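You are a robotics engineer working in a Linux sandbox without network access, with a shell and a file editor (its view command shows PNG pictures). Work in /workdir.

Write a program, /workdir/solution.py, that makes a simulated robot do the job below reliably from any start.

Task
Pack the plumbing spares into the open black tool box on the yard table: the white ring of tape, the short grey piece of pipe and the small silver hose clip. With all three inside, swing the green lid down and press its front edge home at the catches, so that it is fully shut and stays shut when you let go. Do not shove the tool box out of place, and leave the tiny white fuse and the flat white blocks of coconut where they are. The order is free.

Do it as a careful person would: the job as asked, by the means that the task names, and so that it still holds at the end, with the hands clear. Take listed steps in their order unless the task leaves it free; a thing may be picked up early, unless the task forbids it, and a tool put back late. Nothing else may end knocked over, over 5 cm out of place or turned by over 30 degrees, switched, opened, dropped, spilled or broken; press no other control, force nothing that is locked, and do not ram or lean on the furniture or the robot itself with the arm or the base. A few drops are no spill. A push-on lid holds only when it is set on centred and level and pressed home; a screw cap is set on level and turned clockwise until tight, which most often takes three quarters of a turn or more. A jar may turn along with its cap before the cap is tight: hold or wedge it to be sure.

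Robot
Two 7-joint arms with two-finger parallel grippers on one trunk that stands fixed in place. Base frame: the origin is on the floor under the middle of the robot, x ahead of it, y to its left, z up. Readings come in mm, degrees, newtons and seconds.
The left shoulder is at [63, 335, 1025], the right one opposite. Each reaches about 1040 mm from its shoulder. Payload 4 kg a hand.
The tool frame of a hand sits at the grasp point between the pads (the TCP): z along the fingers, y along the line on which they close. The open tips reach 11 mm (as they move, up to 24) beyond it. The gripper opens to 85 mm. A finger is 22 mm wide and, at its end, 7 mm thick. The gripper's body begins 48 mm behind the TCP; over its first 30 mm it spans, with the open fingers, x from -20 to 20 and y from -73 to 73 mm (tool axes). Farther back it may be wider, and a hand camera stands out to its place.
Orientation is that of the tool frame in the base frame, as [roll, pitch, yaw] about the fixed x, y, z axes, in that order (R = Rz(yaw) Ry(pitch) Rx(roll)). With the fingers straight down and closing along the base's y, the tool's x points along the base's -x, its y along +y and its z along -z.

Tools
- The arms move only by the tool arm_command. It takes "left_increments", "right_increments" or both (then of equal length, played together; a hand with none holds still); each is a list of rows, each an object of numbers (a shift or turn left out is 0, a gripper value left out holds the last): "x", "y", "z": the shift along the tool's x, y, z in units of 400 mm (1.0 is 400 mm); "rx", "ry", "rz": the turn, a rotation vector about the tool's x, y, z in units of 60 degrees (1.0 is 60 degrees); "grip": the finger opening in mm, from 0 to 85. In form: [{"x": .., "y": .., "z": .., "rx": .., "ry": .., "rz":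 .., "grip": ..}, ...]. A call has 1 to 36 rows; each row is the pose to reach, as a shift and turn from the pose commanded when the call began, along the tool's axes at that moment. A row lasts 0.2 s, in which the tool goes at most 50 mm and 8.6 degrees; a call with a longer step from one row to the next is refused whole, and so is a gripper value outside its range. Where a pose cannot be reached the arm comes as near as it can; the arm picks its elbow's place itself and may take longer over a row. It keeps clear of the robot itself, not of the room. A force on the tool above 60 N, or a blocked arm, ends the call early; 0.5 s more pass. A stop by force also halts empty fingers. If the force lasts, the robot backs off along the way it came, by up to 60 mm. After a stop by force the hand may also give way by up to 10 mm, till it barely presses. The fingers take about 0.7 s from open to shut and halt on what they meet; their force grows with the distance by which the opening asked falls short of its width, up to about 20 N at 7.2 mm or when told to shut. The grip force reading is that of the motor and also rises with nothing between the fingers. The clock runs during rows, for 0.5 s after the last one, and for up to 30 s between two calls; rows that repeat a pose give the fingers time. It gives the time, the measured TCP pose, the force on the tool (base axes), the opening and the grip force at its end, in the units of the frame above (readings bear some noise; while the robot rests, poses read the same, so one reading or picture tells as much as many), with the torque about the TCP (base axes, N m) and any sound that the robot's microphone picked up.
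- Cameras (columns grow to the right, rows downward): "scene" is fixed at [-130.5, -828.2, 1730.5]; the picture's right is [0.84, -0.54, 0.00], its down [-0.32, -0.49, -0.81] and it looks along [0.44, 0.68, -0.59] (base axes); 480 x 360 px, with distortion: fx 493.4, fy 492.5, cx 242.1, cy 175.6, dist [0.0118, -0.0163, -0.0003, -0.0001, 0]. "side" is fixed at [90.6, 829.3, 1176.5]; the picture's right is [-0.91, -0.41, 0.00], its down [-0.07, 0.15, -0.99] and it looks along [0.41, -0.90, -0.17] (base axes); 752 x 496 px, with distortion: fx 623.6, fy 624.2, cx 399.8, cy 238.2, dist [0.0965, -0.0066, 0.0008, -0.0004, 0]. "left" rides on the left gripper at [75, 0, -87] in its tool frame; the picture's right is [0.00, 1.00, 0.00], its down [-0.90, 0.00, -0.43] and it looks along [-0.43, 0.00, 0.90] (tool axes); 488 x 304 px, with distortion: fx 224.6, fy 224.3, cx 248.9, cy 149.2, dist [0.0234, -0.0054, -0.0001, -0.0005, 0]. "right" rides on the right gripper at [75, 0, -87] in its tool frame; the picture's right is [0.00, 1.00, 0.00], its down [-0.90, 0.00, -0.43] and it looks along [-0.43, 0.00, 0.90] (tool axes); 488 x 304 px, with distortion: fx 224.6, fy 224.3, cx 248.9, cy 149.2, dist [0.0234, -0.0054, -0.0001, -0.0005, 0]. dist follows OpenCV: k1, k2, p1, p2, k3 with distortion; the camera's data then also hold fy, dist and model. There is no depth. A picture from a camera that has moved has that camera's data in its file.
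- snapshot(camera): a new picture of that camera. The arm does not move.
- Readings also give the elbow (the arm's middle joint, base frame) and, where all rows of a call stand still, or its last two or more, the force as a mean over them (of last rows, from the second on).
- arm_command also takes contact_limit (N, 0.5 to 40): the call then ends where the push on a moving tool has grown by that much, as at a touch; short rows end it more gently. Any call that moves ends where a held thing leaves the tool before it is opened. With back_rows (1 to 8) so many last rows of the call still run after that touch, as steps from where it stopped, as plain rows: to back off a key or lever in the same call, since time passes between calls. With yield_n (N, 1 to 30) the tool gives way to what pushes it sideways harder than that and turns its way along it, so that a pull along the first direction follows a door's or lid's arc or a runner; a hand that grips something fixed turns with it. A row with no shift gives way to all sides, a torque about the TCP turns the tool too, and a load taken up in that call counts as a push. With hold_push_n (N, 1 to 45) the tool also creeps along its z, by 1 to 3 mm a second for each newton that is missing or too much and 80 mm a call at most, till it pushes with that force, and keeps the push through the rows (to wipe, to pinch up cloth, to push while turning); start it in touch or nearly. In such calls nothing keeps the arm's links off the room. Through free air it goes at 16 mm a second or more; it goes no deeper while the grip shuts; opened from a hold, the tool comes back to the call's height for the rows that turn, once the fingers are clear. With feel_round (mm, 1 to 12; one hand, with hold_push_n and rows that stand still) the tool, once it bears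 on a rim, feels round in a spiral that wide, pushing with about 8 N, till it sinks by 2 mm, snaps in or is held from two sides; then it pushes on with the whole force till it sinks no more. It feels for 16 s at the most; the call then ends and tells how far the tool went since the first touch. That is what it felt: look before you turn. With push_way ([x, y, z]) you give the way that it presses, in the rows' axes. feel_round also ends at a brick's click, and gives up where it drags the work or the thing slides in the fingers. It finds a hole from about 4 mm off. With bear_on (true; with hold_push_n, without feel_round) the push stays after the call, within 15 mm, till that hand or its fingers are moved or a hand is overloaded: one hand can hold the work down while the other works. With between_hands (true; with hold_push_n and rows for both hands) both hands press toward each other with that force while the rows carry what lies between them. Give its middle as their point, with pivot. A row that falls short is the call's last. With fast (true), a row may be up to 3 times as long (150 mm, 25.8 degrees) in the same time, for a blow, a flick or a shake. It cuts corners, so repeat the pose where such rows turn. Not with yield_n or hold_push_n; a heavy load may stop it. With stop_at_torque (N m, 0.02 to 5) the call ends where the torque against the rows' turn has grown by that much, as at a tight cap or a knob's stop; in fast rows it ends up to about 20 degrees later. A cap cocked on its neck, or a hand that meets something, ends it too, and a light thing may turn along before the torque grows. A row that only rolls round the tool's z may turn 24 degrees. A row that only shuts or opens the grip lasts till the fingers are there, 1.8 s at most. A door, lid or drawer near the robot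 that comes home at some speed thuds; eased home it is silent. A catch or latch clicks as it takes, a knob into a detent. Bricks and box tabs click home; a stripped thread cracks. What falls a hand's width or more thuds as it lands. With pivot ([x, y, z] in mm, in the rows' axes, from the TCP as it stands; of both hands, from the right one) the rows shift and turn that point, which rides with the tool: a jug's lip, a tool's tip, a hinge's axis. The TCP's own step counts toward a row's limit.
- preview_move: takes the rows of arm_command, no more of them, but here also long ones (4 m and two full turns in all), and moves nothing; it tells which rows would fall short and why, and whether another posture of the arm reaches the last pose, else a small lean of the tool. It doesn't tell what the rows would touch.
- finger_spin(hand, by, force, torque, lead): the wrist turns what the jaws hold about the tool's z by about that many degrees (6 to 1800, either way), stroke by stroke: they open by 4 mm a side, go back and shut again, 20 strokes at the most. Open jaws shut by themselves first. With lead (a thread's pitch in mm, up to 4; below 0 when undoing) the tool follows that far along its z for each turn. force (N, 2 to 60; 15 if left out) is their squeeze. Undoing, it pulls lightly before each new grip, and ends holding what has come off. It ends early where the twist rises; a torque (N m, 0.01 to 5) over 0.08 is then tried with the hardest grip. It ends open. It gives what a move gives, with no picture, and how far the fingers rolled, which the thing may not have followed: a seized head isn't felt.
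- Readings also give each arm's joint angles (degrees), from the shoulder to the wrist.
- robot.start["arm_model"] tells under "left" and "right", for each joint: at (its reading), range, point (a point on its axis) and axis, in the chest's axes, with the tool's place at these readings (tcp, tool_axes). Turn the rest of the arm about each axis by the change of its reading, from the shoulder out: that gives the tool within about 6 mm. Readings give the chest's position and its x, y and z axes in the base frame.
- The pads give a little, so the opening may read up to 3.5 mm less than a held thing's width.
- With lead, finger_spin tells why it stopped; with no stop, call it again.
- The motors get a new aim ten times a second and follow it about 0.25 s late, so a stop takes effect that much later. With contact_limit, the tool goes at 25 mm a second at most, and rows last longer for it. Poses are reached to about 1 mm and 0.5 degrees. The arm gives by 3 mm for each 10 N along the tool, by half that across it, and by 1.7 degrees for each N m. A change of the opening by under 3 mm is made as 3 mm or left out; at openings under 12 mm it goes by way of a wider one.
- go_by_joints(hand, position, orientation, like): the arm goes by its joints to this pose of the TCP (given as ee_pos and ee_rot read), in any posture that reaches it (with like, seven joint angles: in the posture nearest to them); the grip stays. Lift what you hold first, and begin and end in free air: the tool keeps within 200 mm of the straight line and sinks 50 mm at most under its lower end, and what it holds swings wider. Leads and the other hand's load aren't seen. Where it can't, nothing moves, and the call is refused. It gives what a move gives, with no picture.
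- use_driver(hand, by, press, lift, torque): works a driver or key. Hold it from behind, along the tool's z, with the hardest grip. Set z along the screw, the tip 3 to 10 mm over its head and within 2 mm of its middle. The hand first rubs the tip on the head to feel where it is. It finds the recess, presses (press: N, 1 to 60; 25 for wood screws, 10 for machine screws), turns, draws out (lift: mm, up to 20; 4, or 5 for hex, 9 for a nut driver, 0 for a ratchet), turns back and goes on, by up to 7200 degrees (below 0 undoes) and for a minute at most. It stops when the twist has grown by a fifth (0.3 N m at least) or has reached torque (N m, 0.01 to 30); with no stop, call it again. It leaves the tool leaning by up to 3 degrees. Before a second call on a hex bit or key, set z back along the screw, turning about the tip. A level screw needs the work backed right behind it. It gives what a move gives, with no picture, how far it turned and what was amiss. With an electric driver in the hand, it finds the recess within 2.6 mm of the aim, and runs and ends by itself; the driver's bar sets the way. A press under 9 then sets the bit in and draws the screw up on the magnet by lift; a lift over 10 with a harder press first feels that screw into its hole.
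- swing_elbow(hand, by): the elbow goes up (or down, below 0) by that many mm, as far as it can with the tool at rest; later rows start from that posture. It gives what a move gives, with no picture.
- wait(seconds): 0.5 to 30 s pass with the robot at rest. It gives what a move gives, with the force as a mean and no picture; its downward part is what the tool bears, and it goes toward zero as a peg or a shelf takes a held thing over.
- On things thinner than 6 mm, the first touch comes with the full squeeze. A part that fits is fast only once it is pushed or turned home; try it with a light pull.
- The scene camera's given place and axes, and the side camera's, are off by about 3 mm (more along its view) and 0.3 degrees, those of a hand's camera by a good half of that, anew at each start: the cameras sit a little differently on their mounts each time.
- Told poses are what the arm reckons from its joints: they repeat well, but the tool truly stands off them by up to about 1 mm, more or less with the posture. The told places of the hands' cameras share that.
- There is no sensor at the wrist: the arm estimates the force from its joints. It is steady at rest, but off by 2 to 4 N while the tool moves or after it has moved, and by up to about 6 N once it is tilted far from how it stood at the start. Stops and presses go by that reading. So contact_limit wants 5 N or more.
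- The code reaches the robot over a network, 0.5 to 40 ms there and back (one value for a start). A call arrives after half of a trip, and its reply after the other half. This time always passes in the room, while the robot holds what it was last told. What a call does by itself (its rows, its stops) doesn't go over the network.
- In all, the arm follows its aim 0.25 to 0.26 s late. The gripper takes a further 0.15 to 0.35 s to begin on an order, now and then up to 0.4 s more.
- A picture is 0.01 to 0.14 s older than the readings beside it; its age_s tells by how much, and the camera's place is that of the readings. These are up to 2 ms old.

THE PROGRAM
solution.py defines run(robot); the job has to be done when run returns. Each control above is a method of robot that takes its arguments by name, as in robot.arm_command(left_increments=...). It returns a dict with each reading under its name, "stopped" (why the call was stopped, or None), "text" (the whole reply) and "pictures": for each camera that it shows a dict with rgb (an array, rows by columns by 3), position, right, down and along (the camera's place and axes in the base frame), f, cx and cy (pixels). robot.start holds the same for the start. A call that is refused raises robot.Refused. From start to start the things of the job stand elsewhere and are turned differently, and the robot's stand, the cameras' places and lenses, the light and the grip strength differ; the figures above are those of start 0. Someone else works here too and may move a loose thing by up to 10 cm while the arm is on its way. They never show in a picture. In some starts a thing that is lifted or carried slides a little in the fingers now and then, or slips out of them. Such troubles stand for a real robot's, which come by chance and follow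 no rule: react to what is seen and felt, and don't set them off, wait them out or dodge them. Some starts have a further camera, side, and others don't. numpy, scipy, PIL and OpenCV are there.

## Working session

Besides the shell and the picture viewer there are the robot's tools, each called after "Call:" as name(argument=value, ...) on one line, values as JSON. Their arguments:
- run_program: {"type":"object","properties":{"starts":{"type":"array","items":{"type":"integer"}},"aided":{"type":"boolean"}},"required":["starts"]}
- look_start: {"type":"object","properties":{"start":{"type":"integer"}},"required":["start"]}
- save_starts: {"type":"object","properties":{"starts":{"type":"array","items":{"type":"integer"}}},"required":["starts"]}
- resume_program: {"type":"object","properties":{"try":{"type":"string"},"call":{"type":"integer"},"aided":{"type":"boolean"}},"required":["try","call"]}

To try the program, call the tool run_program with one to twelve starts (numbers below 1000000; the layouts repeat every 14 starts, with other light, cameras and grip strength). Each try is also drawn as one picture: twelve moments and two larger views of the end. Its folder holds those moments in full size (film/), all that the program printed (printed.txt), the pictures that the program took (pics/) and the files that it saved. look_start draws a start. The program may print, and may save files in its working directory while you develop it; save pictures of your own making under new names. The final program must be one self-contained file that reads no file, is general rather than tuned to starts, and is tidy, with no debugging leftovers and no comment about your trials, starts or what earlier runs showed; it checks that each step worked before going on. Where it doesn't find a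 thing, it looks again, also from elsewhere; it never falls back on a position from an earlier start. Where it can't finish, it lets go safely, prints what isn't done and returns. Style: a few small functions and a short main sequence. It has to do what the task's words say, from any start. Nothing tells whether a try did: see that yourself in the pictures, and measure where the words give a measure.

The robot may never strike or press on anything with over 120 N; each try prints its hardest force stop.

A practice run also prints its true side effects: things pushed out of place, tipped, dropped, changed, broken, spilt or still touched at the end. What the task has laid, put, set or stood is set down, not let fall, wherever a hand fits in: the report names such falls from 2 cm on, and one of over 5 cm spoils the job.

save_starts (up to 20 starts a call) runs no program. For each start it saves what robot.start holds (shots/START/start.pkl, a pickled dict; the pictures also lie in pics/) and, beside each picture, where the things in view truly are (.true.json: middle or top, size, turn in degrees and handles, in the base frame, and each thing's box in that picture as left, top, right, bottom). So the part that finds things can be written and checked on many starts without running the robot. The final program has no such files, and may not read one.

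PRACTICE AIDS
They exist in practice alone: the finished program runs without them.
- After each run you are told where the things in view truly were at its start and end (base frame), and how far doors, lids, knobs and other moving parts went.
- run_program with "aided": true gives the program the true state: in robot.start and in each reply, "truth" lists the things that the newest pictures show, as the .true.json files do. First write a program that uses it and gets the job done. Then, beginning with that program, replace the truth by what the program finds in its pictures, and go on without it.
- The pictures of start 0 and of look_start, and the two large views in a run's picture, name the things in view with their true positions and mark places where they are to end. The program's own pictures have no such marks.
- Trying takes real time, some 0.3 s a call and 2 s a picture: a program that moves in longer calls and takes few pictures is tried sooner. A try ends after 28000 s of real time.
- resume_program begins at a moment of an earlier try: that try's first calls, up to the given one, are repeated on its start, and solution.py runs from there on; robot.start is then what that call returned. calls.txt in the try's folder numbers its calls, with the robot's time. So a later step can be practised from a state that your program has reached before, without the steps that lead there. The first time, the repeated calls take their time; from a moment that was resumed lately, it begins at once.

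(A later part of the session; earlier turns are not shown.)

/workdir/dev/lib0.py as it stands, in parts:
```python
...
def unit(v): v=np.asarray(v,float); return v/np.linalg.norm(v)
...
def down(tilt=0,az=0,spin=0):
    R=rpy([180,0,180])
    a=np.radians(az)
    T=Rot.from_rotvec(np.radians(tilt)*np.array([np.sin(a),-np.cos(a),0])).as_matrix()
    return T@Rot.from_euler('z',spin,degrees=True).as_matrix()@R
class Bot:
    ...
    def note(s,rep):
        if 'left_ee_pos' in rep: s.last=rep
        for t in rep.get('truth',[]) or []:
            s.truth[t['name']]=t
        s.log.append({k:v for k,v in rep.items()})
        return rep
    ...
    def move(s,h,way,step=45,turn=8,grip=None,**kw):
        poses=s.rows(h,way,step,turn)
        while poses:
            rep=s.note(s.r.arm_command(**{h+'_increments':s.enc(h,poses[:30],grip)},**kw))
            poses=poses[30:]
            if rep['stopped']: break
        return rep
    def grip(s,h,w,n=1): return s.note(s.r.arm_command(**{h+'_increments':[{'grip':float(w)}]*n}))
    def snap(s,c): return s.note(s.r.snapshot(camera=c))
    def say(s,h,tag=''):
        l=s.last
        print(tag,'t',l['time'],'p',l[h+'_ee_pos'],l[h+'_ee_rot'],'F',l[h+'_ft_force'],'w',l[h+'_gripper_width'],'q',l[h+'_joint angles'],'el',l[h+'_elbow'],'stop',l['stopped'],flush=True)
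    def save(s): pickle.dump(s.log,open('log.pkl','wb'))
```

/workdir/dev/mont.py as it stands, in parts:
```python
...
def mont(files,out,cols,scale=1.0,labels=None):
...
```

View /workdir/view/a.png

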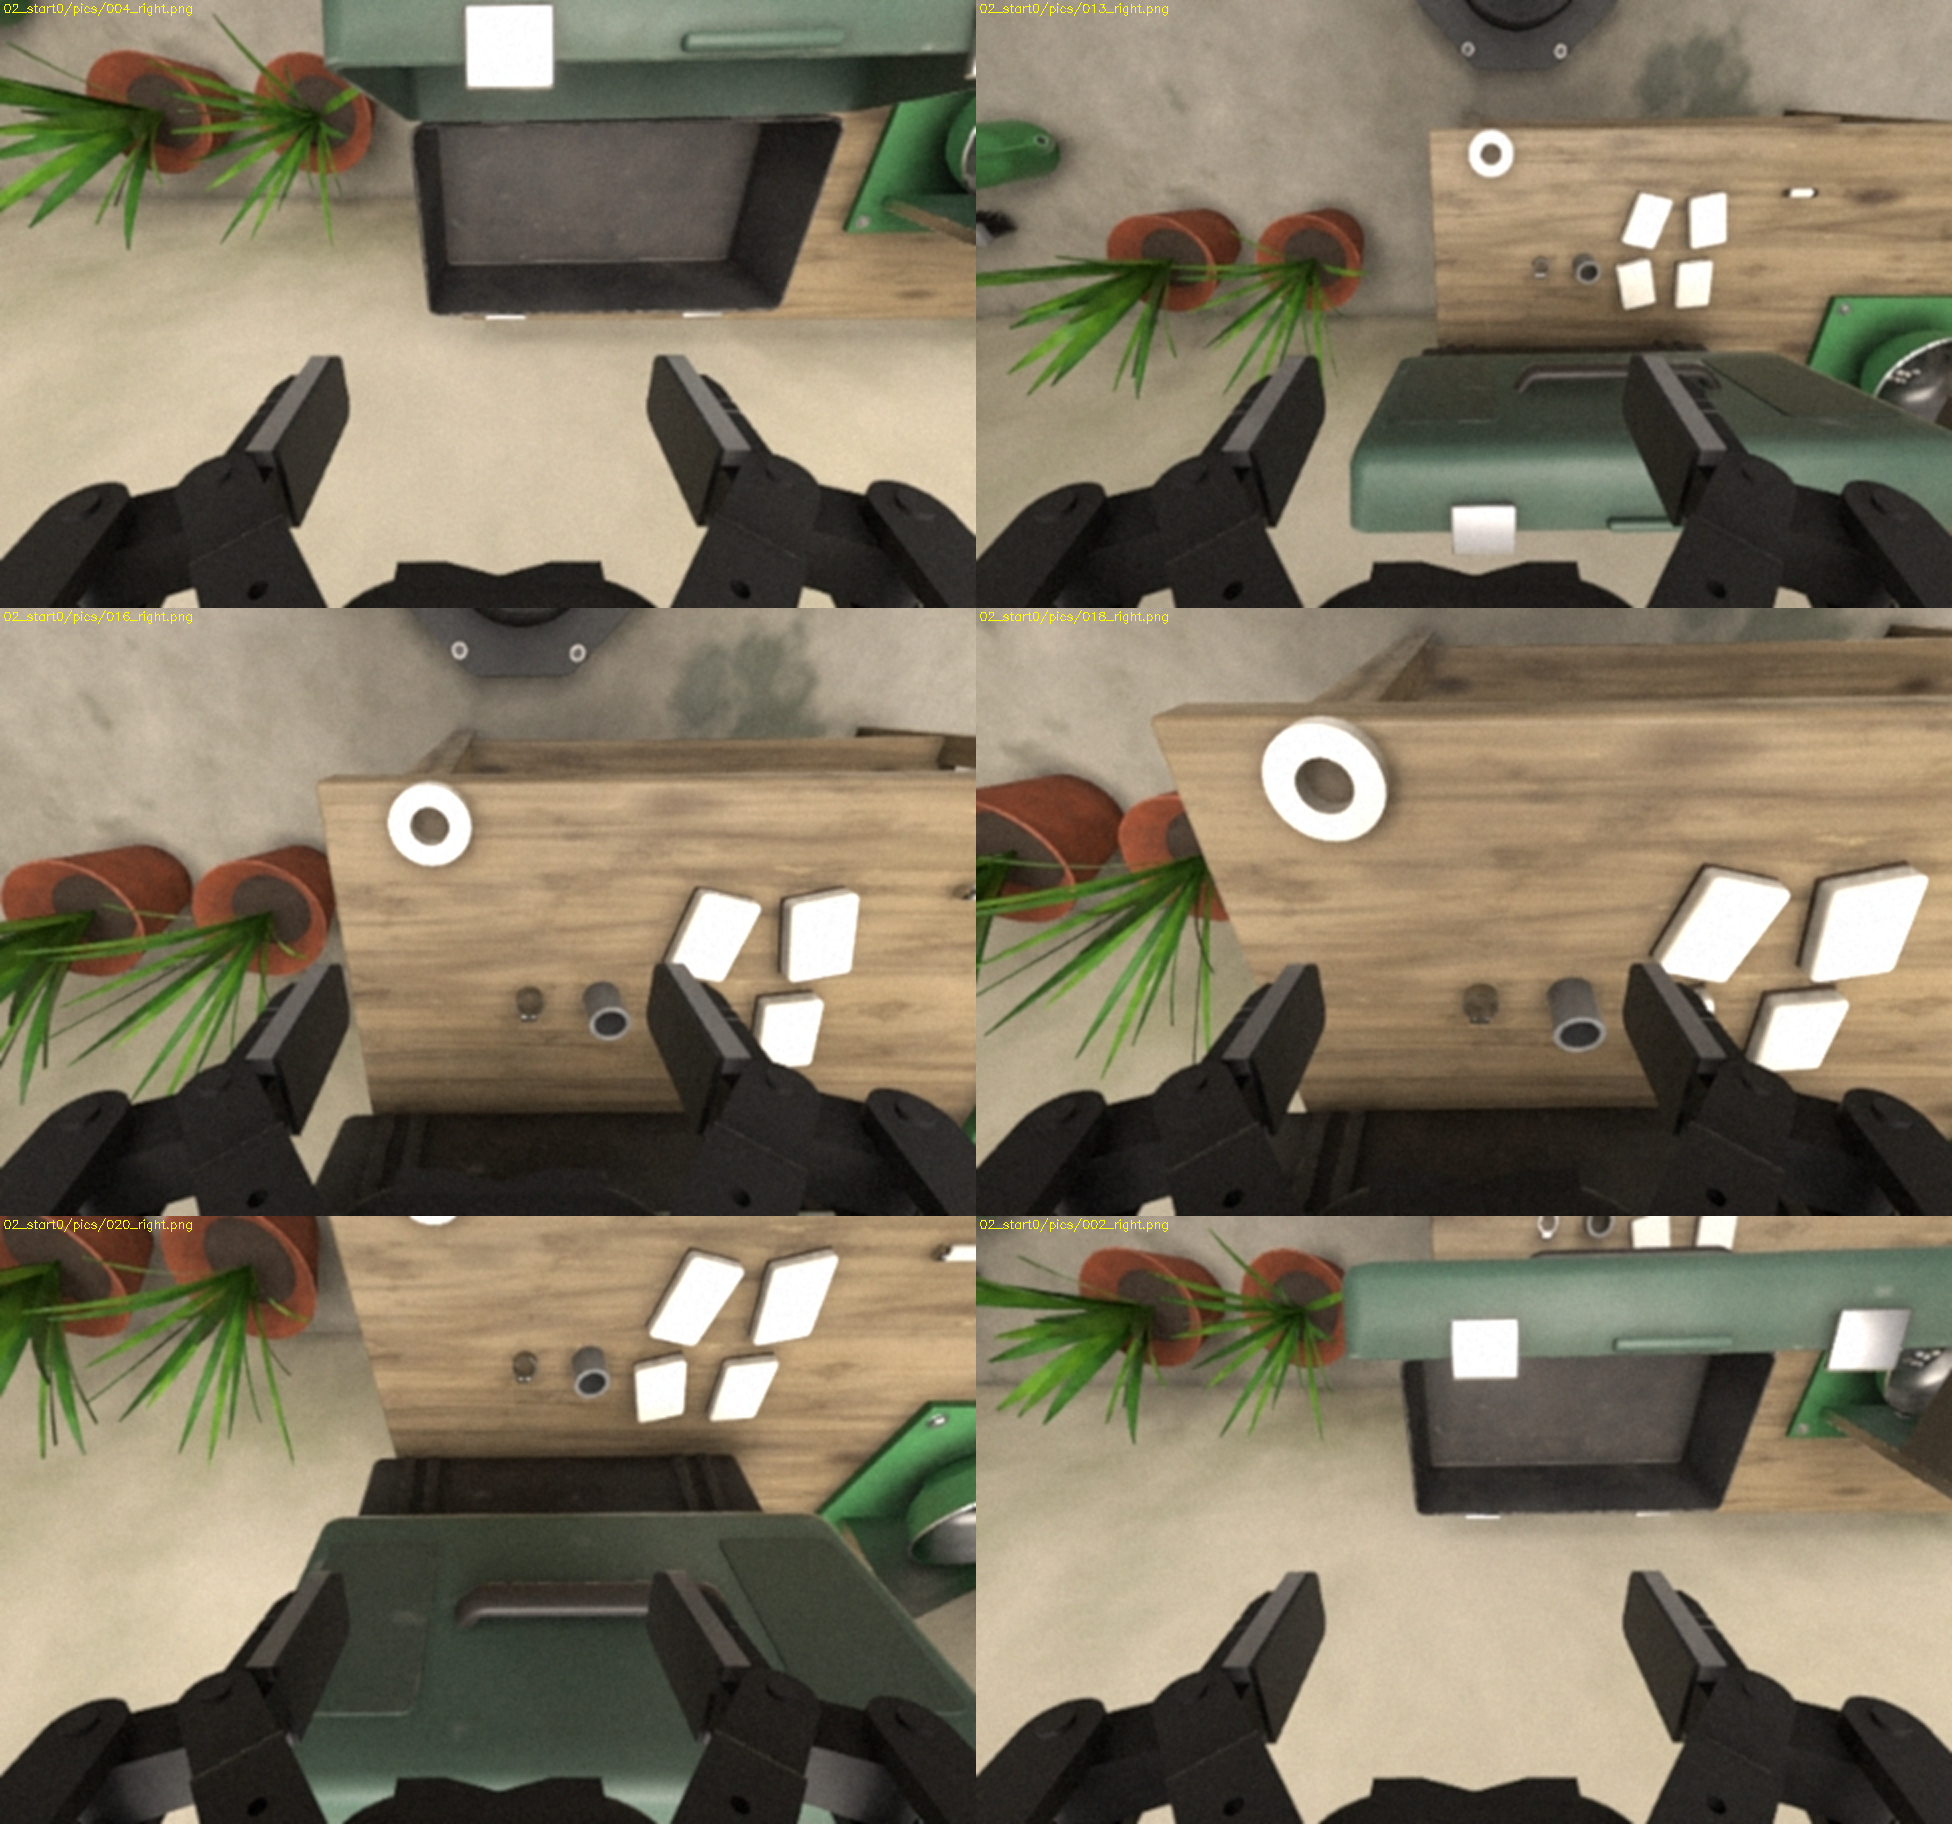

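```bash
cd /workdir; cat > dev/cam.py <<'E'
import numpy as np, cv2, json, pickle, glob
def project(c,P):
    P=np.asarray(P,float); d=P-np.asarray(c['position']); z=d@np.asarray(c['along'])
    z=np.maximum(z,1e-3)
    x=d@np.asarray(c['right'])/z; y=d@np.asarray(c['down'])/z
    k1,k2,p1,p2,k3=c['dist']; r=np.minimum(x*x+y*y,2.5); g=1+k1*r+k2*r*r+k3*r**3
    xd=x*g+2*p1*x*y+p2*(r+2*x*x); yd=y*g+p1*(r+2*y*y)+2*p2*x*y
    return np.stack([c['cx']+c['f']*xd,c['cy']+c['fy']*yd],-1)
def ray(c,uv):
    K=np.array([[c['f'],0,c['cx']],[0,c['fy'],c['cy']],[0,0,1.]])
    n=cv2.undistortPoints(np.asarray(uv,float).reshape(-1,1,2),K,np.asarray(c['dist'],float)).reshape(-1,2)
    return n[:,:1]*np.asarray(c['right'])+n[:,1:]*np.asarray(c['down'])+np.asarray(c['along'])
def on_plane(c,uv,z):
    d=ray(c,uv); p=np.asarray(c['position']); return p+d*((z-p[2])/d[:,2:])
def load(f):
    c=json.load(open(f[:-4]+'.json')); c['rgb']=cv2.imread(f)[:,:,::-1].copy()
    for k in('position','right','down','along','dist'): c[k]=np.array(c[k],float)
    return c
def truth(s):
    T={}
    for f in glob.glob(f'/workdir/shots/{s%14}/pics/*.true.json'):
        for t in json.load(open(f))['things']: T[t['name']]=t
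    return T
def boxframe(s):
    T=truth(s); piv=np.array(T['tool box lid']['pivot']); ax=np.array(T['tool box lid']['axis']); ax/=np.linalg.norm(ax)
    yaw=np.radians(T['tool box']['yaw']); a2=-np.array([np.cos(yaw),np.sin(yaw),0]); ax=(ax+a2)/np.linalg.norm(ax+a2)
    f=np.cross([0,0,1.],ax); return piv,f,np.cross([0,0,1.],f)
E
cat > dev/ov.py <<'E'
import sys; sys.path.insert(0,'/workdir/dev')
from cam import *; from mont import mont
def model(s,ang=105):
    piv,f,l=boxframe(s); up=np.array([0,0,1.]); a=np.radians(ang)
    B=lambda u,v,w: piv+f*u+l*v+up*w
    L=lambda u,v,w: B(u*np.cos(a)-w*np.sin(a),v,u*np.sin(a)+w*np.cos(a))
    loops=[]
    loops.append([B(6,-200,-1),B(206,-200,-1),B(206,200,-1),B(6,200,-1)])
    loops.append([B(12,-194,-124),B(200,-194,-124),B(200,194,-124),B(12,194,-124)])
    loops.append([L(4,-202,0),L(208,-202,0),L(208,202,0),L(4,202,0)])
    loops.append([L(8,-198,55),L(204,-198,55),L(204,198,55),L(8,198,55)])
    loops.append([L(106,-70,55),L(106,-70,80),L(106,70,80),L(106,70,55)])
    for v in(-115,115): loops.append([L(212,v-20,-20),L(212,v+20,-20),L(212,v+20,18),L(212,v-20,18)])
    return loops
def draw(c,loops,k=3,crop=True):
    im=cv2.resize(c['rgb'][:,:,::-1],None,fx=k,fy=k,interpolation=cv2.INTER_CUBIC)
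    im=(255*(im/255.).clip(0,1)**0.7).astype(np.uint8)
    A=[]
    for lp in loops:
        lp=np.array(lp+lp[:1]); P=np.concatenate([np.linspace(lp[i],lp[i+1],25) for i in range(len(lp)-1)])
        uv=(project(c,P)+.5)*k-.5; A.append(uv)
        for u in uv: 
            if abs(u).max()<1e4: cv2.circle(im,(int(round(u[0])),int(round(u[1]))),1,(0,0,255),-1)
    A=np.concatenate(A); lo=np.maximum(A.min(0)-20,0).astype(int); hi=(A.max(0)+20).astype(int)
    return im[lo[1]:hi[1],lo[0]:hi[0]].copy() if crop else im
if __name__=='__main__':
    ims=[draw(load(f'shots/{s}/pics/000_{c}.png'),model(s),k) for s,c,k in [(4,'side',3),(10,'side',3),(13,'scene',3),(3,'side',3)]]
    ims+= [draw(load('runs/002_start0/pics/039_side.png'),model(0,0),3),draw(load('shots/9/pics/000_side.png'),model(9),4)]
    mont(ims,'view/a.png',3)
E
python3 dev/ov.py
```

```text
(no output)
```

View /workdir/view/a.png

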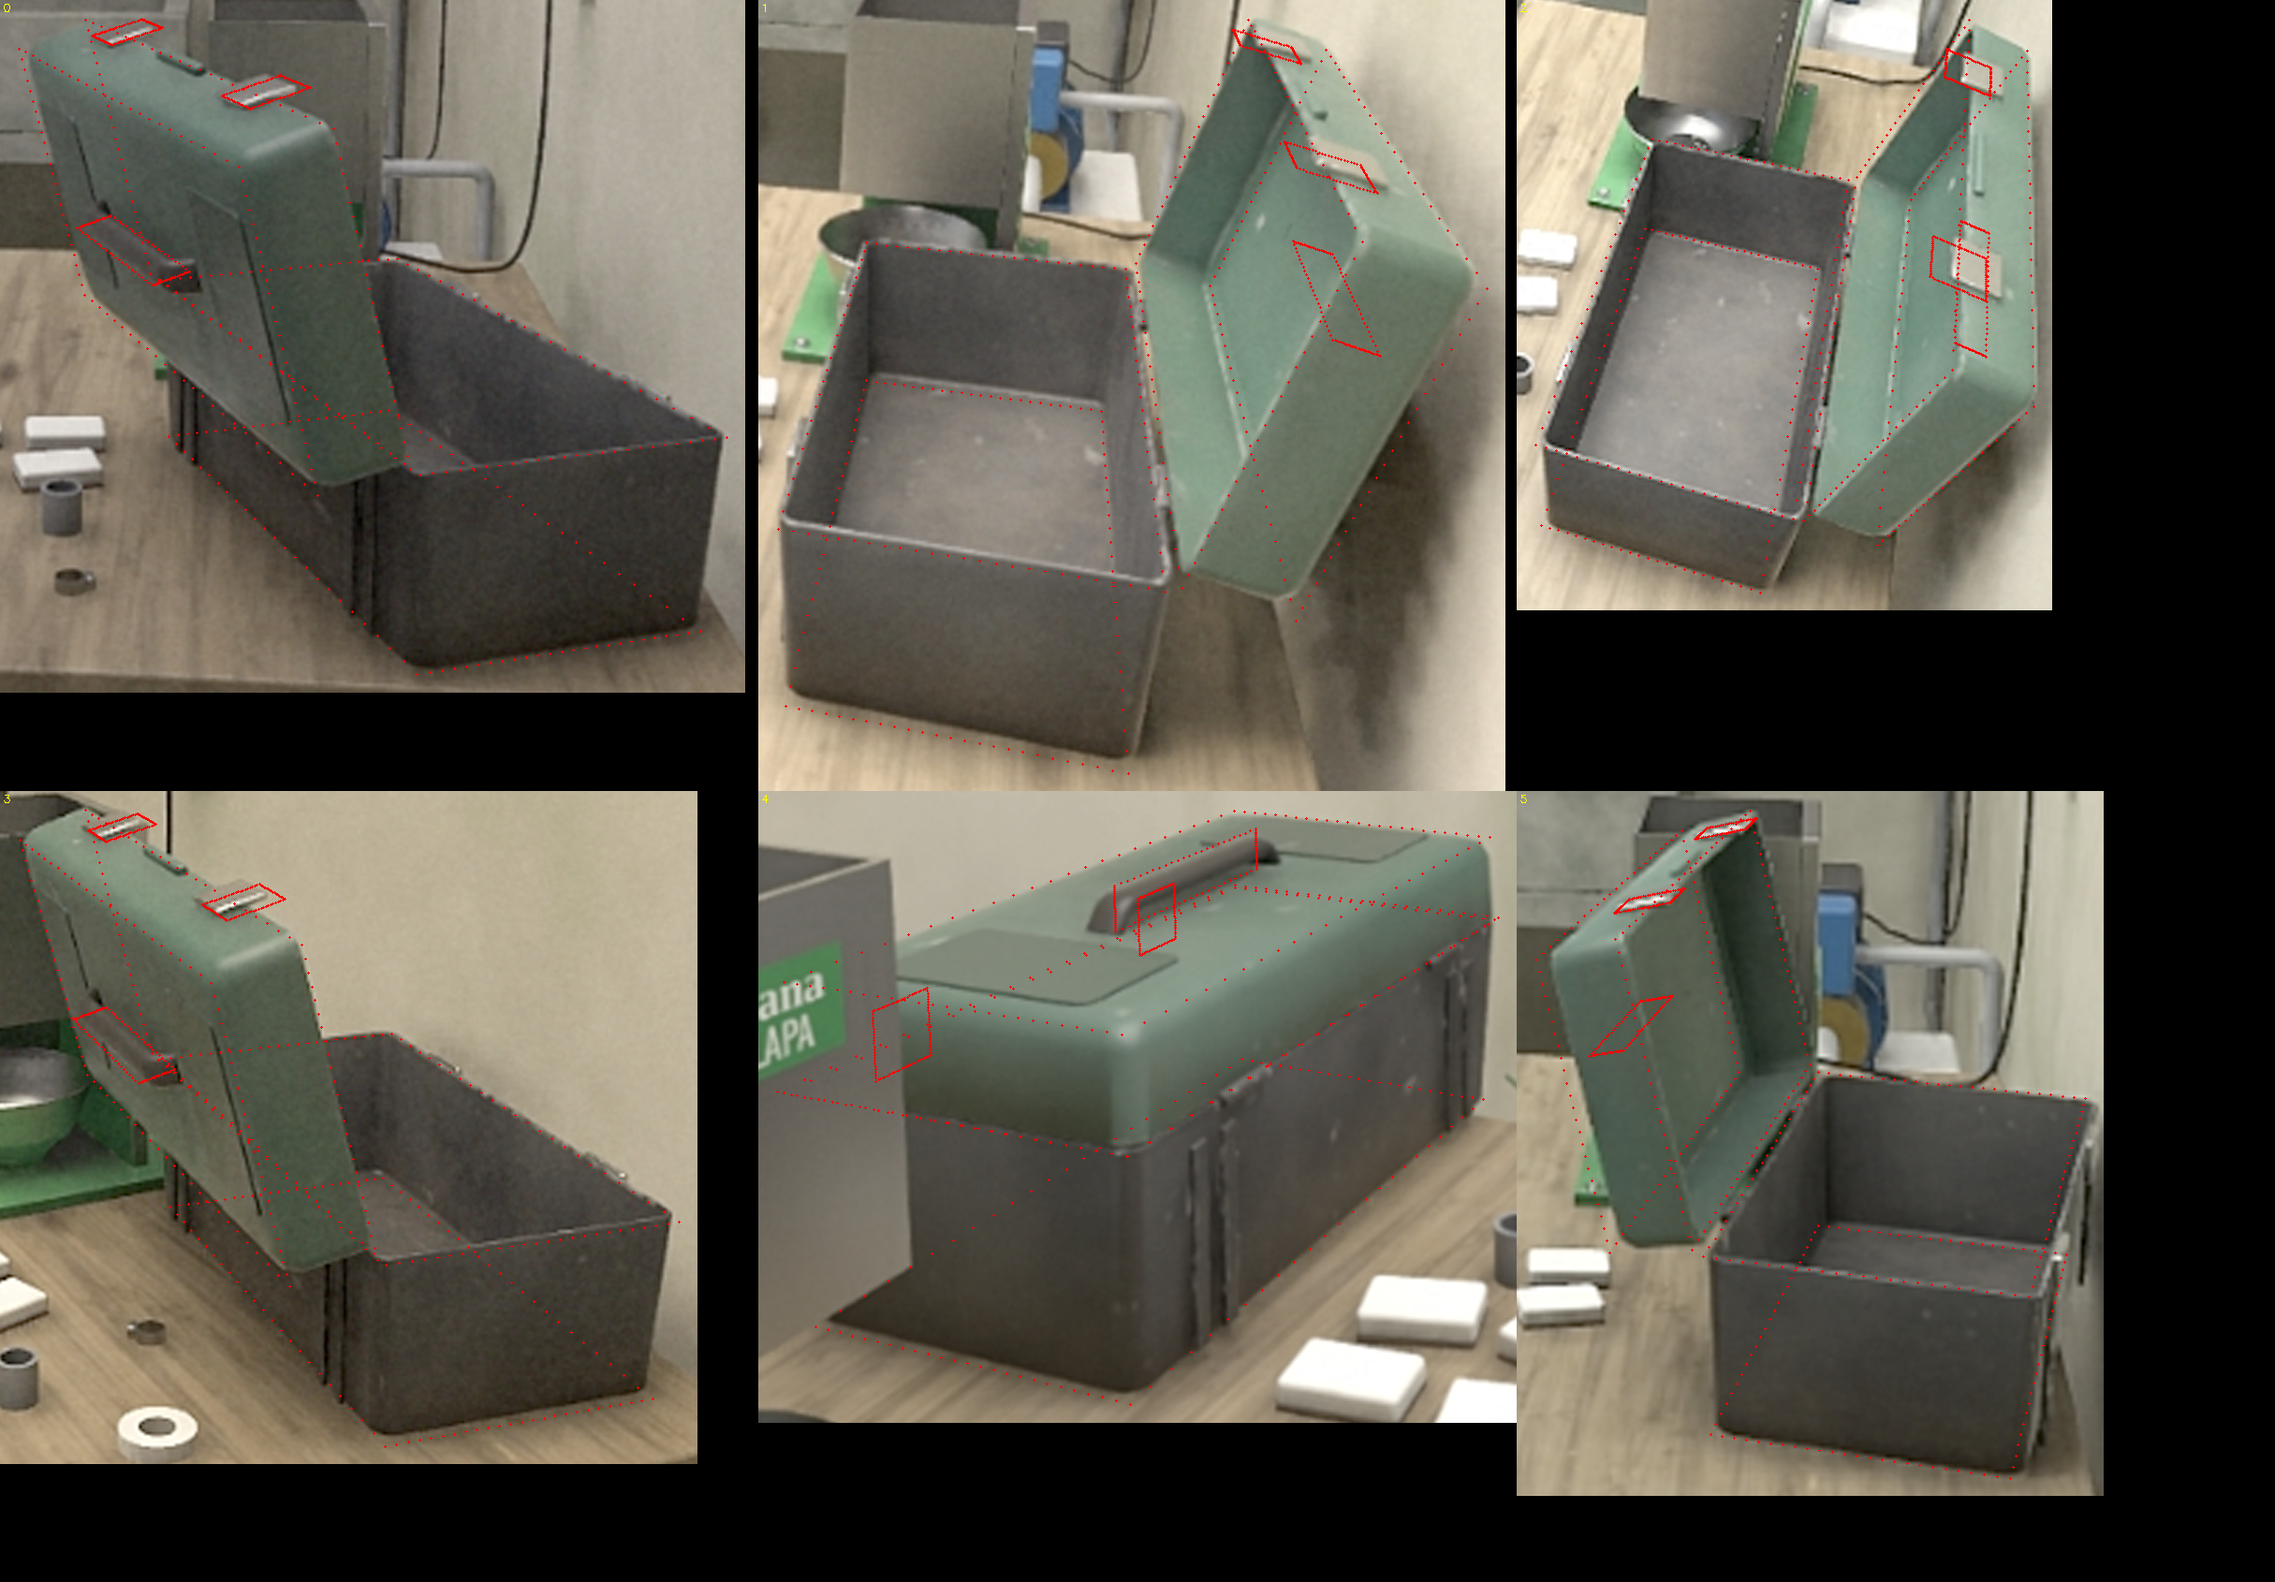

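```bash
cd /workdir; cat > solution.py <<'E'
import sys,os; sys.path.insert(0,'/workdir/dev')
from lib0 import *
def run(robot):
    b=Bot(robot); h='right'
    try:
        b.grip(h,0)
        lid=b.truth['tool box lid']; piv=np.array(lid['pivot']); ax=unit(lid['axis'])
        f=np.cross([0,0,1.],ax); up=np.array([0,0,1.])
        def L(u,w,a,s=0):
            a=np.radians(a); return piv+s*ax+f*(u*np.cos(a)-w*np.sin(a))+up*(u*np.sin(a)+w*np.cos(a))
        def now():
            b.snap('right'); return b.truth['tool box lid']['now']
        b.move(h,[([330,-100,1100],down(30))]); b.say(h)
        b.move(h,[(L(190,110,105,50),down(60))]); b.say(h)
        for a in (95,85,78,72,68,64,60,56,52,48):
            R=down(60*a/105)
            b.move(h,[(L(190,85,a+5,50),R)],step=20)
            b.move(h,[(L(190,79,a,50),R)],step=3); n1=now()
            b.move(h,[(L(190,79,a+10,50),R)],step=20); b.note(robot.wait(seconds=1.5)); n2=now()
            print(a,n1,n2,b.last.get('heard'))
            if n2<20: break
        rep=b.note(robot.go_by_joints(hand=h,position=[400,-250,1100],orientation=[180,20,180],like=[30,10,-20,80,0,70,140])); print(rep['text'])
        rep=b.note(robot.go_by_joints(hand=h,position=[400,-250,1100],orientation=[180,20,180],like=[70,20,50,90,20,70,140])); b.say(h)
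        rep=b.note(robot.go_by_joints(hand=h,position=[420,-250,1100],orientation=[180,20,180],like=b.last['right_joint angles'])); b.say(h)
        for p,R in [([420,-250,1101],down(20)),([420,-250,1100],down(20)),([420,-250,1000],down(20)),([520,-250,1000],down(20)),([620,-350,1000],down(40,30)),([620,-350,1000],down(40,30,90)),([420,-250,1100],down(20))]:
            b.move(h,[(p,R)]); b.say(h)
        rep=b.note(robot.swing_elbow(hand=h,by=-60)); b.say(h)
        for p,R in [([420,-250,1101],down(20)),([420,-250,1000],down(20)),([520,-250,1000],down(20)),([620,-350,1000],down(40,30)),([420,-250,1100],down(20))]:
            b.move(h,[(p,R)]); b.say(h)
    finally:
        b.save()
E
```

```text
(no output)
```

Call:
run_program(starts=[0], aided=true)

```text
start 0: the program ran to its end; ended at 70 s after 55 calls; force stops 0; side effects: none; picture: runs/003_start0/film.png
truly, at the start (base frame, mm): tape roll middle [324.0, -81.0, 726.0], turned -134.0 degrees; tool box middle [670.0, 20.0, 781.0], turned 91.0 degrees; pipe socket middle [456.0, 35.0, 735.0], turned -138.0 degrees; hose clip middle [459.0, -18.0, 724.0], turned -2.0 degrees; tool box lid middle [496.0, 17.0, 937.0], turned to 105.0 degrees (shut 0.0, open 105.0); coconut piece middle [400.0, 100.0, 728.0], turned 167.0 degrees; coconut piece middle [400.0, 170.0, 728.0], turned -167.0 degrees
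truly, at the end (base frame, mm): tape roll middle [324.0, -81.0, 726.0], turned -134.0 degrees; tool box middle [670.0, 20.0, 781.0], turned 91.0 degrees; pipe socket middle [456.0, 35.0, 735.0], turned -138.0 degrees; hose clip middle [459.0, -18.0, 724.0], turned -2.0 degrees; tool box lid middle [671.0, 20.0, 887.0], turned to -0.0 degrees (shut 0.0, open 105.0); coconut piece middle [400.0, 170.0, 728.0], turned -167.0 degrees; coconut piece middle [400.0, 100.0, 728.0], turned 167.0 degrees
truly, parts that move: tool box lid turns from 0 (shut) to 105 (open) degrees: 105 at the start, -0 to 105 on the way, -0 at the end
 49.5 p [399.8, -249.5, 1100.1] [-180.0, 20.1, -179.9] F [0.4, 0.2, 0.5] w 0.0 q [40.5, -9.7, 17.8, 108.3, 11.8, 62.7, 153.9] el [10.9, -379.1, 1439.8] stop None
 t 50.4 p [420.2, -250.4, 1099.6] [-179.9, 20.0, -179.9] F [-0.9, -0.7, 0.1] w 0.0 q [39.9, -6.9, 19.9, 106.1, 10.2, 61.8, 156.9] el [27.0, -365.1, 1443.0] stop None
 t 51.1 p [419.7, -249.2, 1101.6] [-180.0, 20.1, -179.9] F [-0.9, -1.1, -0.3] w 0.0 q [40.0, -7.0, 19.6, 105.9, 10.3, 62.1, 156.6] el [25.9, -366.0, 1443.1] stop None
 t 51.8 p [420.0, -250.4, 1099.6] [-179.9, 20.0, -179.9] F [0.4, -0.7, 0.3] w 0.0 q [39.9, -7.0, 19.8, 106.2, 10.3, 61.8, 156.9] el [25.9, -366.0, 1443.1] stop None
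 t 53.1 p [419.9, -249.8, 1000.4] [179.8, 20.1, 179.5] F [0.5, 0.5, 0.3] w 0.0 q [38.3, -1.7, 20.6, 121.0, 9.9, 41.8, 155.7] el [55.0, -341.1, 1445.1] stop None
 t 54.2 p [520.3, -249.5, 999.8] [180.0, 19.7, -180.0] F [-0.4, 0.5, 0.6] w 0.0 q [31.0, 11.9, 22.3, 106.3, -1.8, 43.2, 171.3] el [139.8, -289.1, 1435.9] stop None
 t 57.3 p [619.8, -349.1, 1000.0] [157.0, 33.9, 173.2] F [0.1, -0.9, -0.6] w 0.0 q [-59.0, 36.2, -64.6, 103.1, 17.7, 26.2, 176.2] el [178.0, -544.0, 1367.9] stop None
 t 59.6 p [620.3, -349.8, 999.5] [-165.9, 37.9, -127.8] F [-0.1, 0.4, 1.1] w 0.0 q [-56.2, 79.2, -116.7, 103.2, 87.3, 75.5, 175.3] el [277.1, -681.0, 1109.0] stop None
 t 62.3 p [420.5, -250.5, 1100.2] [179.9, 20.1, -179.7] F [0.3, -0.7, 0.6] w 0.0 q [-54.4, 36.8, -117.5, 104.2, 50.5, 85.7, 114.2] el [191.9, -539.8, 1365.0] stop None
 t 63.7 p [420.5, -250.3, 1100.6] [-179.8, 19.9, -179.8] F [-1.4, -0.2, 0.1] w 0.0 q [-41.3, 49.4, -125.6, 104.0, 60.2, 102.7, 101.5] el [286.9, -550.0, 1303.0] stop None
 t 64.4 p [420.0, -250.4, 1100.6] [179.9, 20.0, 180.0] F [0.0, -0.4, 0.4] w 0.0 q [-42.4, 48.7, -125.3, 104.2, 59.6, 101.4, 102.1] el [280.1, -552.1, 1306.9] stop None
 t 65.5 p [419.4, -249.1, 1000.2] [-180.0, 20.1, -180.0] F [0.2, -0.7, -0.1] w 0.0 q [-41.1, 54.2, -116.8, 119.1, 66.5, 91.1, 92.9] el [305.0, -563.0, 1275.0] stop None
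 t 67.4 p [519.9, -250.5, 1000.4] [179.9, 20.1, -180.0] F [0.2, -0.5, -0.1] w 0.0 q [-36.2, 59.6, -108.5, 104.7, 75.1, 92.5, 105.8] el [342.1, -552.9, 1243.2] stop None
 t 68.8 p [619.9, -350.9, 999.8] [157.3, 33.6, 172.8] F [0.1, -0.6, 0.2] w 0.0 q [-56.0, 79.4, -117.1, 102.9, 87.3, 76.4, 127.9] el [277.9, -679.8, 1108.1] stop None
 t 70.5 p [419.7, -249.9, 1099.0] [-179.8, 20.4, 180.0] F [-0.4, -0.9, 1.0] w 0.0 q [-45.2, 45.5, -123.0, 104.7, 57.8, 97.1, 104.4] el [258.0, -551.0, 1323.0] stop None
```

```bash
cd /workdir; cut -c1-250 runs/003_start0/printed.txt | grep -v '^left\|^chest' | head -24
```

```text
 t 3.1 p [329.7, -100.2, 1100.2] [-179.6, 29.8, 179.9] F [0.2, -2.0, 0.4] w 0.0 q [26.8, -6.6, -31.6, 109.1, 24.8, 62.8, 112.4] el [17.0, -358.9, 1442.2] stop None
 t 5.1 p [409.4, -34.1, 999.4] [179.5, 60.0, 179.9] F [0.6, -0.3, 0.3] w 0.0 q [50.7, 22.7, -30.2, 128.1, 88.5, 68.4, 36.2] el [165.9, -211.0, 1414.2] stop None
95 94.5 105.0 None
85 84.6 94.8 None
78 77.4 87.6 None
72 71.5 81.5 None
68 67.0 67.0 None
64 -0.0 -0.0 None
time: 48.0
right_ee_pos: [400.3, -250.5, 1100.1]
right_ee_rot: [-180.0, 20.1, -179.9]
right_ft_force: [1.1, -0.2, 0.3]
right_moment: [0.01, 0.22, -0.06]
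right_gripper_width: 0.0
right_grip_force: 16.3
right_joint angles: [21.6, -8.7, 2.6, 107.9, 7.7, 61.9, 158.6]
right_elbow: [3.0, -358.1, 1441.0]
 t 49.5 p [399.8, -249.5, 1100.1] [-180.0, 20.1, -179.9] F [0.4, 0.2, 0.5] w 0.0 q [40.5, -9.7, 17.8, 108.3, 11.8, 62.7, 153.9] el [10.9, -379.1, 1439.8] stop None
 t 50.4 p [420.2, -250.4, 1099.6] [-179.9, 20.0, -179.9] F [-0.9, -0.7, 0.1] w 0.0 q [39.9, -6.9, 19.9, 106.1, 10.2, 61.8, 156.9] el [27.0, -365.1, 1443.0] stop None
 t 51.1 p [419.7, -249.2, 1101.6] [-180.0, 20.1, -179.9] F [-0.9, -1.1, -0.3] w 0.0 q [40.0, -7.0, 19.6, 105.9, 10.3, 62.1, 156.6] el [25.9, -366.0, 1443.1] stop None
 t 51.8 p [420.0, -250.4, 1099.6] [-179.9, 20.0, -179.9] F [0.4, -0.7, 0.3] w 0.0 q [39.9, -7.0, 19.8, 106.2, 10.3, 61.8, 156.9] el [25.9, -366.0, 1443.1] stop None
 t 53.1 p [419.9, -249.8, 1000.4] [179.8, 20.1, 179.5] F [0.5, 0.5, 0.3] w 0.0 q [38.3, -1.7, 20.6, 121.0, 9.9, 41.8, 155.7] el [55.0, -341.1, 1445.1] stop None
 t 54.2 p [520.3, -249.5, 999.8] [180.0, 19.7, -180.0] F [-0.4, 0.5, 0.6] w 0.0 q [31.0, 11.9, 22.3, 106.3, -1.8, 43.2, 171.3] el [139.8, -289.1, 1435.9] stop None
 t 57.3 p [619.8, -349.1, 1000.0] [157.0, 33.9, 173.2] F [0.1, -0.9, -0.6] w 0.0 q [-59.0, 36.2, -64.6, 103.1, 17.7, 26.2, 176.2] el [178.0, -544.0, 1367.9] stop None
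```

```bash
cd /workdir; cat > dev/kin0.py <<'E'
import numpy as np
from scipy.spatial.transform import Rotation as Rot
def rod(k,t):
    K=np.array([[0,-k[2],k[1]],[k[2],0,-k[0]],[-k[1],k[0],0]]); return np.eye(3)+np.sin(t)*K+(1-np.cos(t))*K@K
class Arm:
    def __init__(s,start,h):
        m=start['arm_model'][h]; s.at=np.array(m['at']); s.pt=np.array(m['point'])+start['chest position']; s.ax=np.array(m['axis']); s.ax/=np.linalg.norm(s.ax,axis=1)[:,None]
        s.tcp=np.array(m['tcp'])+start['chest position']; s.R=np.array(m['tool_axes']).T
    def fk(s,q):
        R=np.eye(3);t=np.zeros(3);P=[];A=[]
        for i in range(7):
            P.append(R@s.pt[i]+t);A.append(R@s.ax[i])
            r=rod(s.ax[i],np.radians(q[i]-s.at[i])); t=t+R@(s.pt[i]-r@s.pt[i]); R=R@r
        return R@s.tcp+t,R@s.R,np.array(P),np.array(A)
    def ik(s,q,p,R,W=np.ones(7)):
        q=np.array(q,float)
        for _ in range(4):
            t,S,P,A=s.fk(q); e=np.r_[(p-t)/1000,Rot.from_matrix(R@S.T).as_rotvec()]
            J=np.r_[np.cross(A,(t-P)/1000).T,A.T]
            q+=np.degrees(W*(J.T@np.linalg.solve((J*W)@J.T+1e-6*np.eye(6),e)))
        return q
if __name__=='__main__':
    import pickle
    np.set_printoptions(precision=1,suppress=True,linewidth=200)
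    for run in('002','003'):
        L=[r for r in pickle.load(open(f'runs/{run}_start0/log.pkl','rb')) if 'right_ee_pos' in r]
        a=Arm(L[0],'right'); g=lambda r:(np.array(r['right_ee_pos']),Rot.from_euler('xyz',r['right_ee_rot'],degrees=True),np.array(r['right_joint angles']))
        for r0,r1 in zip(L,L[1:]):
            p0,R0,q0=g(r0);p1,R1,q1=g(r1)
            if np.linalg.norm(p1-p0)<60 and abs(q1-q0).max()<15: continue
            q=q0; rv=(R0.inv()*R1).as_rotvec()
            for t in np.linspace(0,1,20): q=a.ik(q,p0+(p1-p0)*t,(R0*Rot.from_rotvec(rv*t)).as_matrix())
            print(r1['time'],'fk err',a.fk(q1)[0]-p1,'dq',q1-q0,'pred err',q-q1,'elbow',a.fk(q)[2][3]-r1['right_elbow'])
E
python3 dev/kin0.py
cat > dev/room.py <<'E'
import sys; sys.path.insert(0,'/workdir/dev')
from cam import *; from mont import mont
ims=[]
for s,cn in [(1,'scene'),(6,'scene'),(10,'side'),(11,'side'),(12,'scene'),(13,'scene'),(4,'side'),(9,'side')]:
    c=load(f'shots/{s}/pics/000_{cn}.png')
    X,Y=np.meshgrid(np.arange(200,1100,2.),np.arange(600,-400,-2.))
    uv=project(c,np.stack([X,Y,0*X+720],-1)).astype(np.float32)
    im=cv2.remap(c['rgb'][:,:,::-1],uv[...,0],uv[...,1],1)
    for x in range(200,1100,100): cv2.line(im,((x-200)//2,0),((x-200)//2,500),(0,0,255) if x%500==0 else (255,255,0),1)
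    for y in range(-400,600,100): cv2.line(im,(0,(600-y)//2),(20,(600-y)//2),(0,0,255) if y==0 else (255,255,0),2)
    ims.append(im)
mont(ims,'view/a.png',4)
E
python3 dev/room.py
```

```text
2.3 fk err [-0.3  0.5 -0. ] dq [  2.2  20.7   1.7 -35.9  10.5   7.    6.2] pred err [ 0.4 -0.   1.2 -0.1 -0.6  0.   0.2] elbow [-0.5  1.5  0.2]
4.6 fk err [ 0.  -0.4  0.2] dq [ -0.2  14.6  13.6 -17.4 -11.4   6.9   6.8] pred err [ -1.9   0.3 -13.    0.1  10.5  -0.2  -2. ] elbow [ 4.1 -8.9 -0.7]
9.8 fk err [ 0.1 -0.  -0.2] dq [ 12.1 -40.2  -3.   70.3  -0.9 -25.8 -26.6] pred err [-0.7  0.  -0.7 -0.   0.   0.  -0.1] elbow [-0.1 -0.7 -0.4]
11.5 fk err [ 0.1  0.4 -0.6] dq [  5.9  16.7  -1.9  26.9   2.2 -43.3  -9.1] pred err [-0.1 -0.1 -0.1  0.   0.1  0.1 -0.1] elbow [-0.1 -0.7  0.3]
12.6 fk err [-0.3  0.  -0.1] dq [ 10.1   7.1   6.6   6.6  11.2 -19.3 -14.3] pred err [ 0.6 -0.   0.9 -0.  -0.9 -0.1  0.9] elbow [-1.9  1.8  0. ]
13.9 fk err [0.8 0.2 0.5] dq [ 23.9 -22.9   9.2   1.9  21.4  19.4 -24.3] pred err [-1.1 -0.  -1.3  0.1  0.2  0.1 -0.3] elbow [ 0.6 -1.1 -0.4]
17.5 fk err [ 0.1 -0.1 -0.1] dq [ -0.6   8.1   5.4   3.2  26.4  -9.5 -21. ] pred err [ 1.3  0.   1.5  0.1 -0.3 -0.4  0.2] elbow [-1.3  0.6 -0.6]
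21.7 fk err [ 0.2 -0.3 -0.2] dq [ -9.9   0.1  -3.2  -8.  -13.8  -0.3  19.4] pred err [ 0.4  0.   0.4 -0.  -0.2 -0.   0.3] elbow [0.  0.5 0.2]
23.2 fk err [ 0.2  0.5 -0. ] dq [ -8.9   1.9  -4.1  -8.3 -11.4   2.8  16. ] pred err [ 0.3 -0.   0.4  0.  -0.2 -0.   0.2] elbow [-0.8  0.6  0.5]
26.7 fk err [ 0.1  0.  -0.2] dq [ -8.9   7.8  -3.1 -15.5 -10.8  10.   13.9] pred err [-0.6 -0.  -1.1  0.   0.8  0.1 -0.6] elbow [ 1.2 -2.3 -0.4]
28.6 fk err [ 0.5 -0.2  0.6] dq [ -6.4   9.4  -2.9 -15.8  -4.8  10.1   7.5] pred err [ 0.3  0.   0.5  0.  -0.4  0.   0.2] elbow [-0.4  1.7  0.4]
30.5 fk err [0.5 0.5 0.5] dq [ -4.4  11.5  -2.3 -19.   -3.4  12.5   5.6] pred err [ 0.1 -0.1  0.4  0.3 -0.3 -0.2  0.1] elbow [-0.6  0.1  0.3]
3.1 fk err [0.2 0.4 0. ] dq [  4.1 -13.8 -17.7  40.4  23.1 -41.2 -31.5] pred err [ 4.6  0.2  3.8  0.1  0.7  0.4 -0.9] elbow [ 3.8 -2.3  0.3]
5.1 fk err [-0.3  0.7 -0.1] dq [ 23.9  29.3   1.4  19.   63.7   5.6 -76.2] pred err [-4.9  1.4 -6.5 -0.1  0.6  3.1 -0.1] elbow [16.4 -2.9 -3.9]
6.2 fk err [0.1 0.6 0.1] dq [ -9.2  -4.2   0.9  -7.1  -5.5 -10.3  16.6] pred err [-0.1 -0.  -0.   0.1  0.  -0.  -0. ] elbow [-0.2 -0.3 -0.2]
12.3 fk err [-0.   0.  -0.3] dq [ -9.   -2.7   0.2  -9.6 -11.6  -7.3  21. ] pred err [ 0.   0.  -0.  -0.1 -0.1  0.1  0.1] elbow [ 0.1  0.  -0.2]
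48.0 fk err [ 0.4  0.2 -0.3] dq [  0.  -30.4  34.7  13.7 -43.1   9.4  55.3] pred err [-31.8  -0.3 -26.   -0.7  -6.5  -0.4   7.6] elbow [-10.9  34.4  -1.1]
49.5 fk err [ 0.1  0.  -0.1] dq [18.9 -1.  15.2  0.4  4.1  0.8 -4.7] pred err [-18.8   0.9 -15.3  -0.4  -4.1  -0.7   4.5] elbow [-8.2 20.5  0.8]
53.1 fk err [0.5 0.1 0. ] dq [ -1.6   5.3   0.8  14.8  -0.4 -20.   -1.2] pred err [ 0.5 -0.1  0.5  0.1  0.  -0.  -0.1] elbow [ 0.3 -0.3  0.2]
54.2 fk err [0.3 0.7 0.5] dq [ -7.3  13.6   1.7 -14.7 -11.7   1.4  15.6] pred err [ 0.7  0.   0.9  0.1 -0.2 -0.   0.2] elbow [-0.3  1.1 -0.1]
57.3 fk err [ 0.4  0.3 -0.1] dq [-90.   24.3 -86.9  -3.2  19.5 -17.    4.9] pred err [ 47.2 -15.5  72.1   1.7 -73.1  13.3  62. ] elbow [ 27.4 178.2  50.1]
59.6 fk err [0.2 0.4 0.1] dq [  2.8  43.  -52.1   0.1  69.6  49.3  -0.9] pred err [ -5.7 -37.4  43.   -0.1 -50.8 -45.8  31.7] elbow [-95.8 102.8 233.4]
62.3 fk err [0.4 0.3 0.1] dq [  1.8 -42.4  -0.8   1.  -36.8  10.2 -61.1] pred err [ 4.9  5.  -3.   0.1  4.1  6.1 -5.1] elbow [ 36.3 -10.3 -23. ]
63.7 fk err [ 0.6 -0.1  0. ] dq [ 13.1  12.6  -8.1  -0.2   9.7  17.  -12.7] pred err [-12.8 -12.8   8.4  -0.1  -9.9 -16.7  12.7] elbow [-94.3  12.   63. ]
65.5 fk err [ 0.7 -0.4  0.1] dq [  1.3   5.5   8.5  14.9   6.9 -10.3  -9.2] pred err [ 0.4  0.5 -0.4  0.1  0.2  0.7 -0.5] elbow [ 3.5  0.  -2.6]
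67.4 fk err [ 0.3 -0.1 -0.2] dq [  4.9   5.4   8.3 -14.4   8.6   1.4  12.9] pred err [-0.1 -0.2  0.1  0.  -0.1 -0.2  0. ] elbow [-0.4 -0.6  0.8]
68.8 fk err [ 0.2 -0.2 -0.4] dq [-19.8  19.8  -8.6  -1.8  12.2 -16.1  22.1] pred err [ 0.2  0.3 -0.4  0.1  0.3  0.5 -0.1] elbow [ 2.1 -0.2 -2.8]
70.5 fk err [0.1 0.4 0.3] dq [ 10.8 -33.9  -5.9   1.8 -29.5  20.7 -23.5] pred err [-0.1  0.  -0.   0.1  0.  -0.  -0.1] elbow [ 0.1 -0.5  0.2]
```

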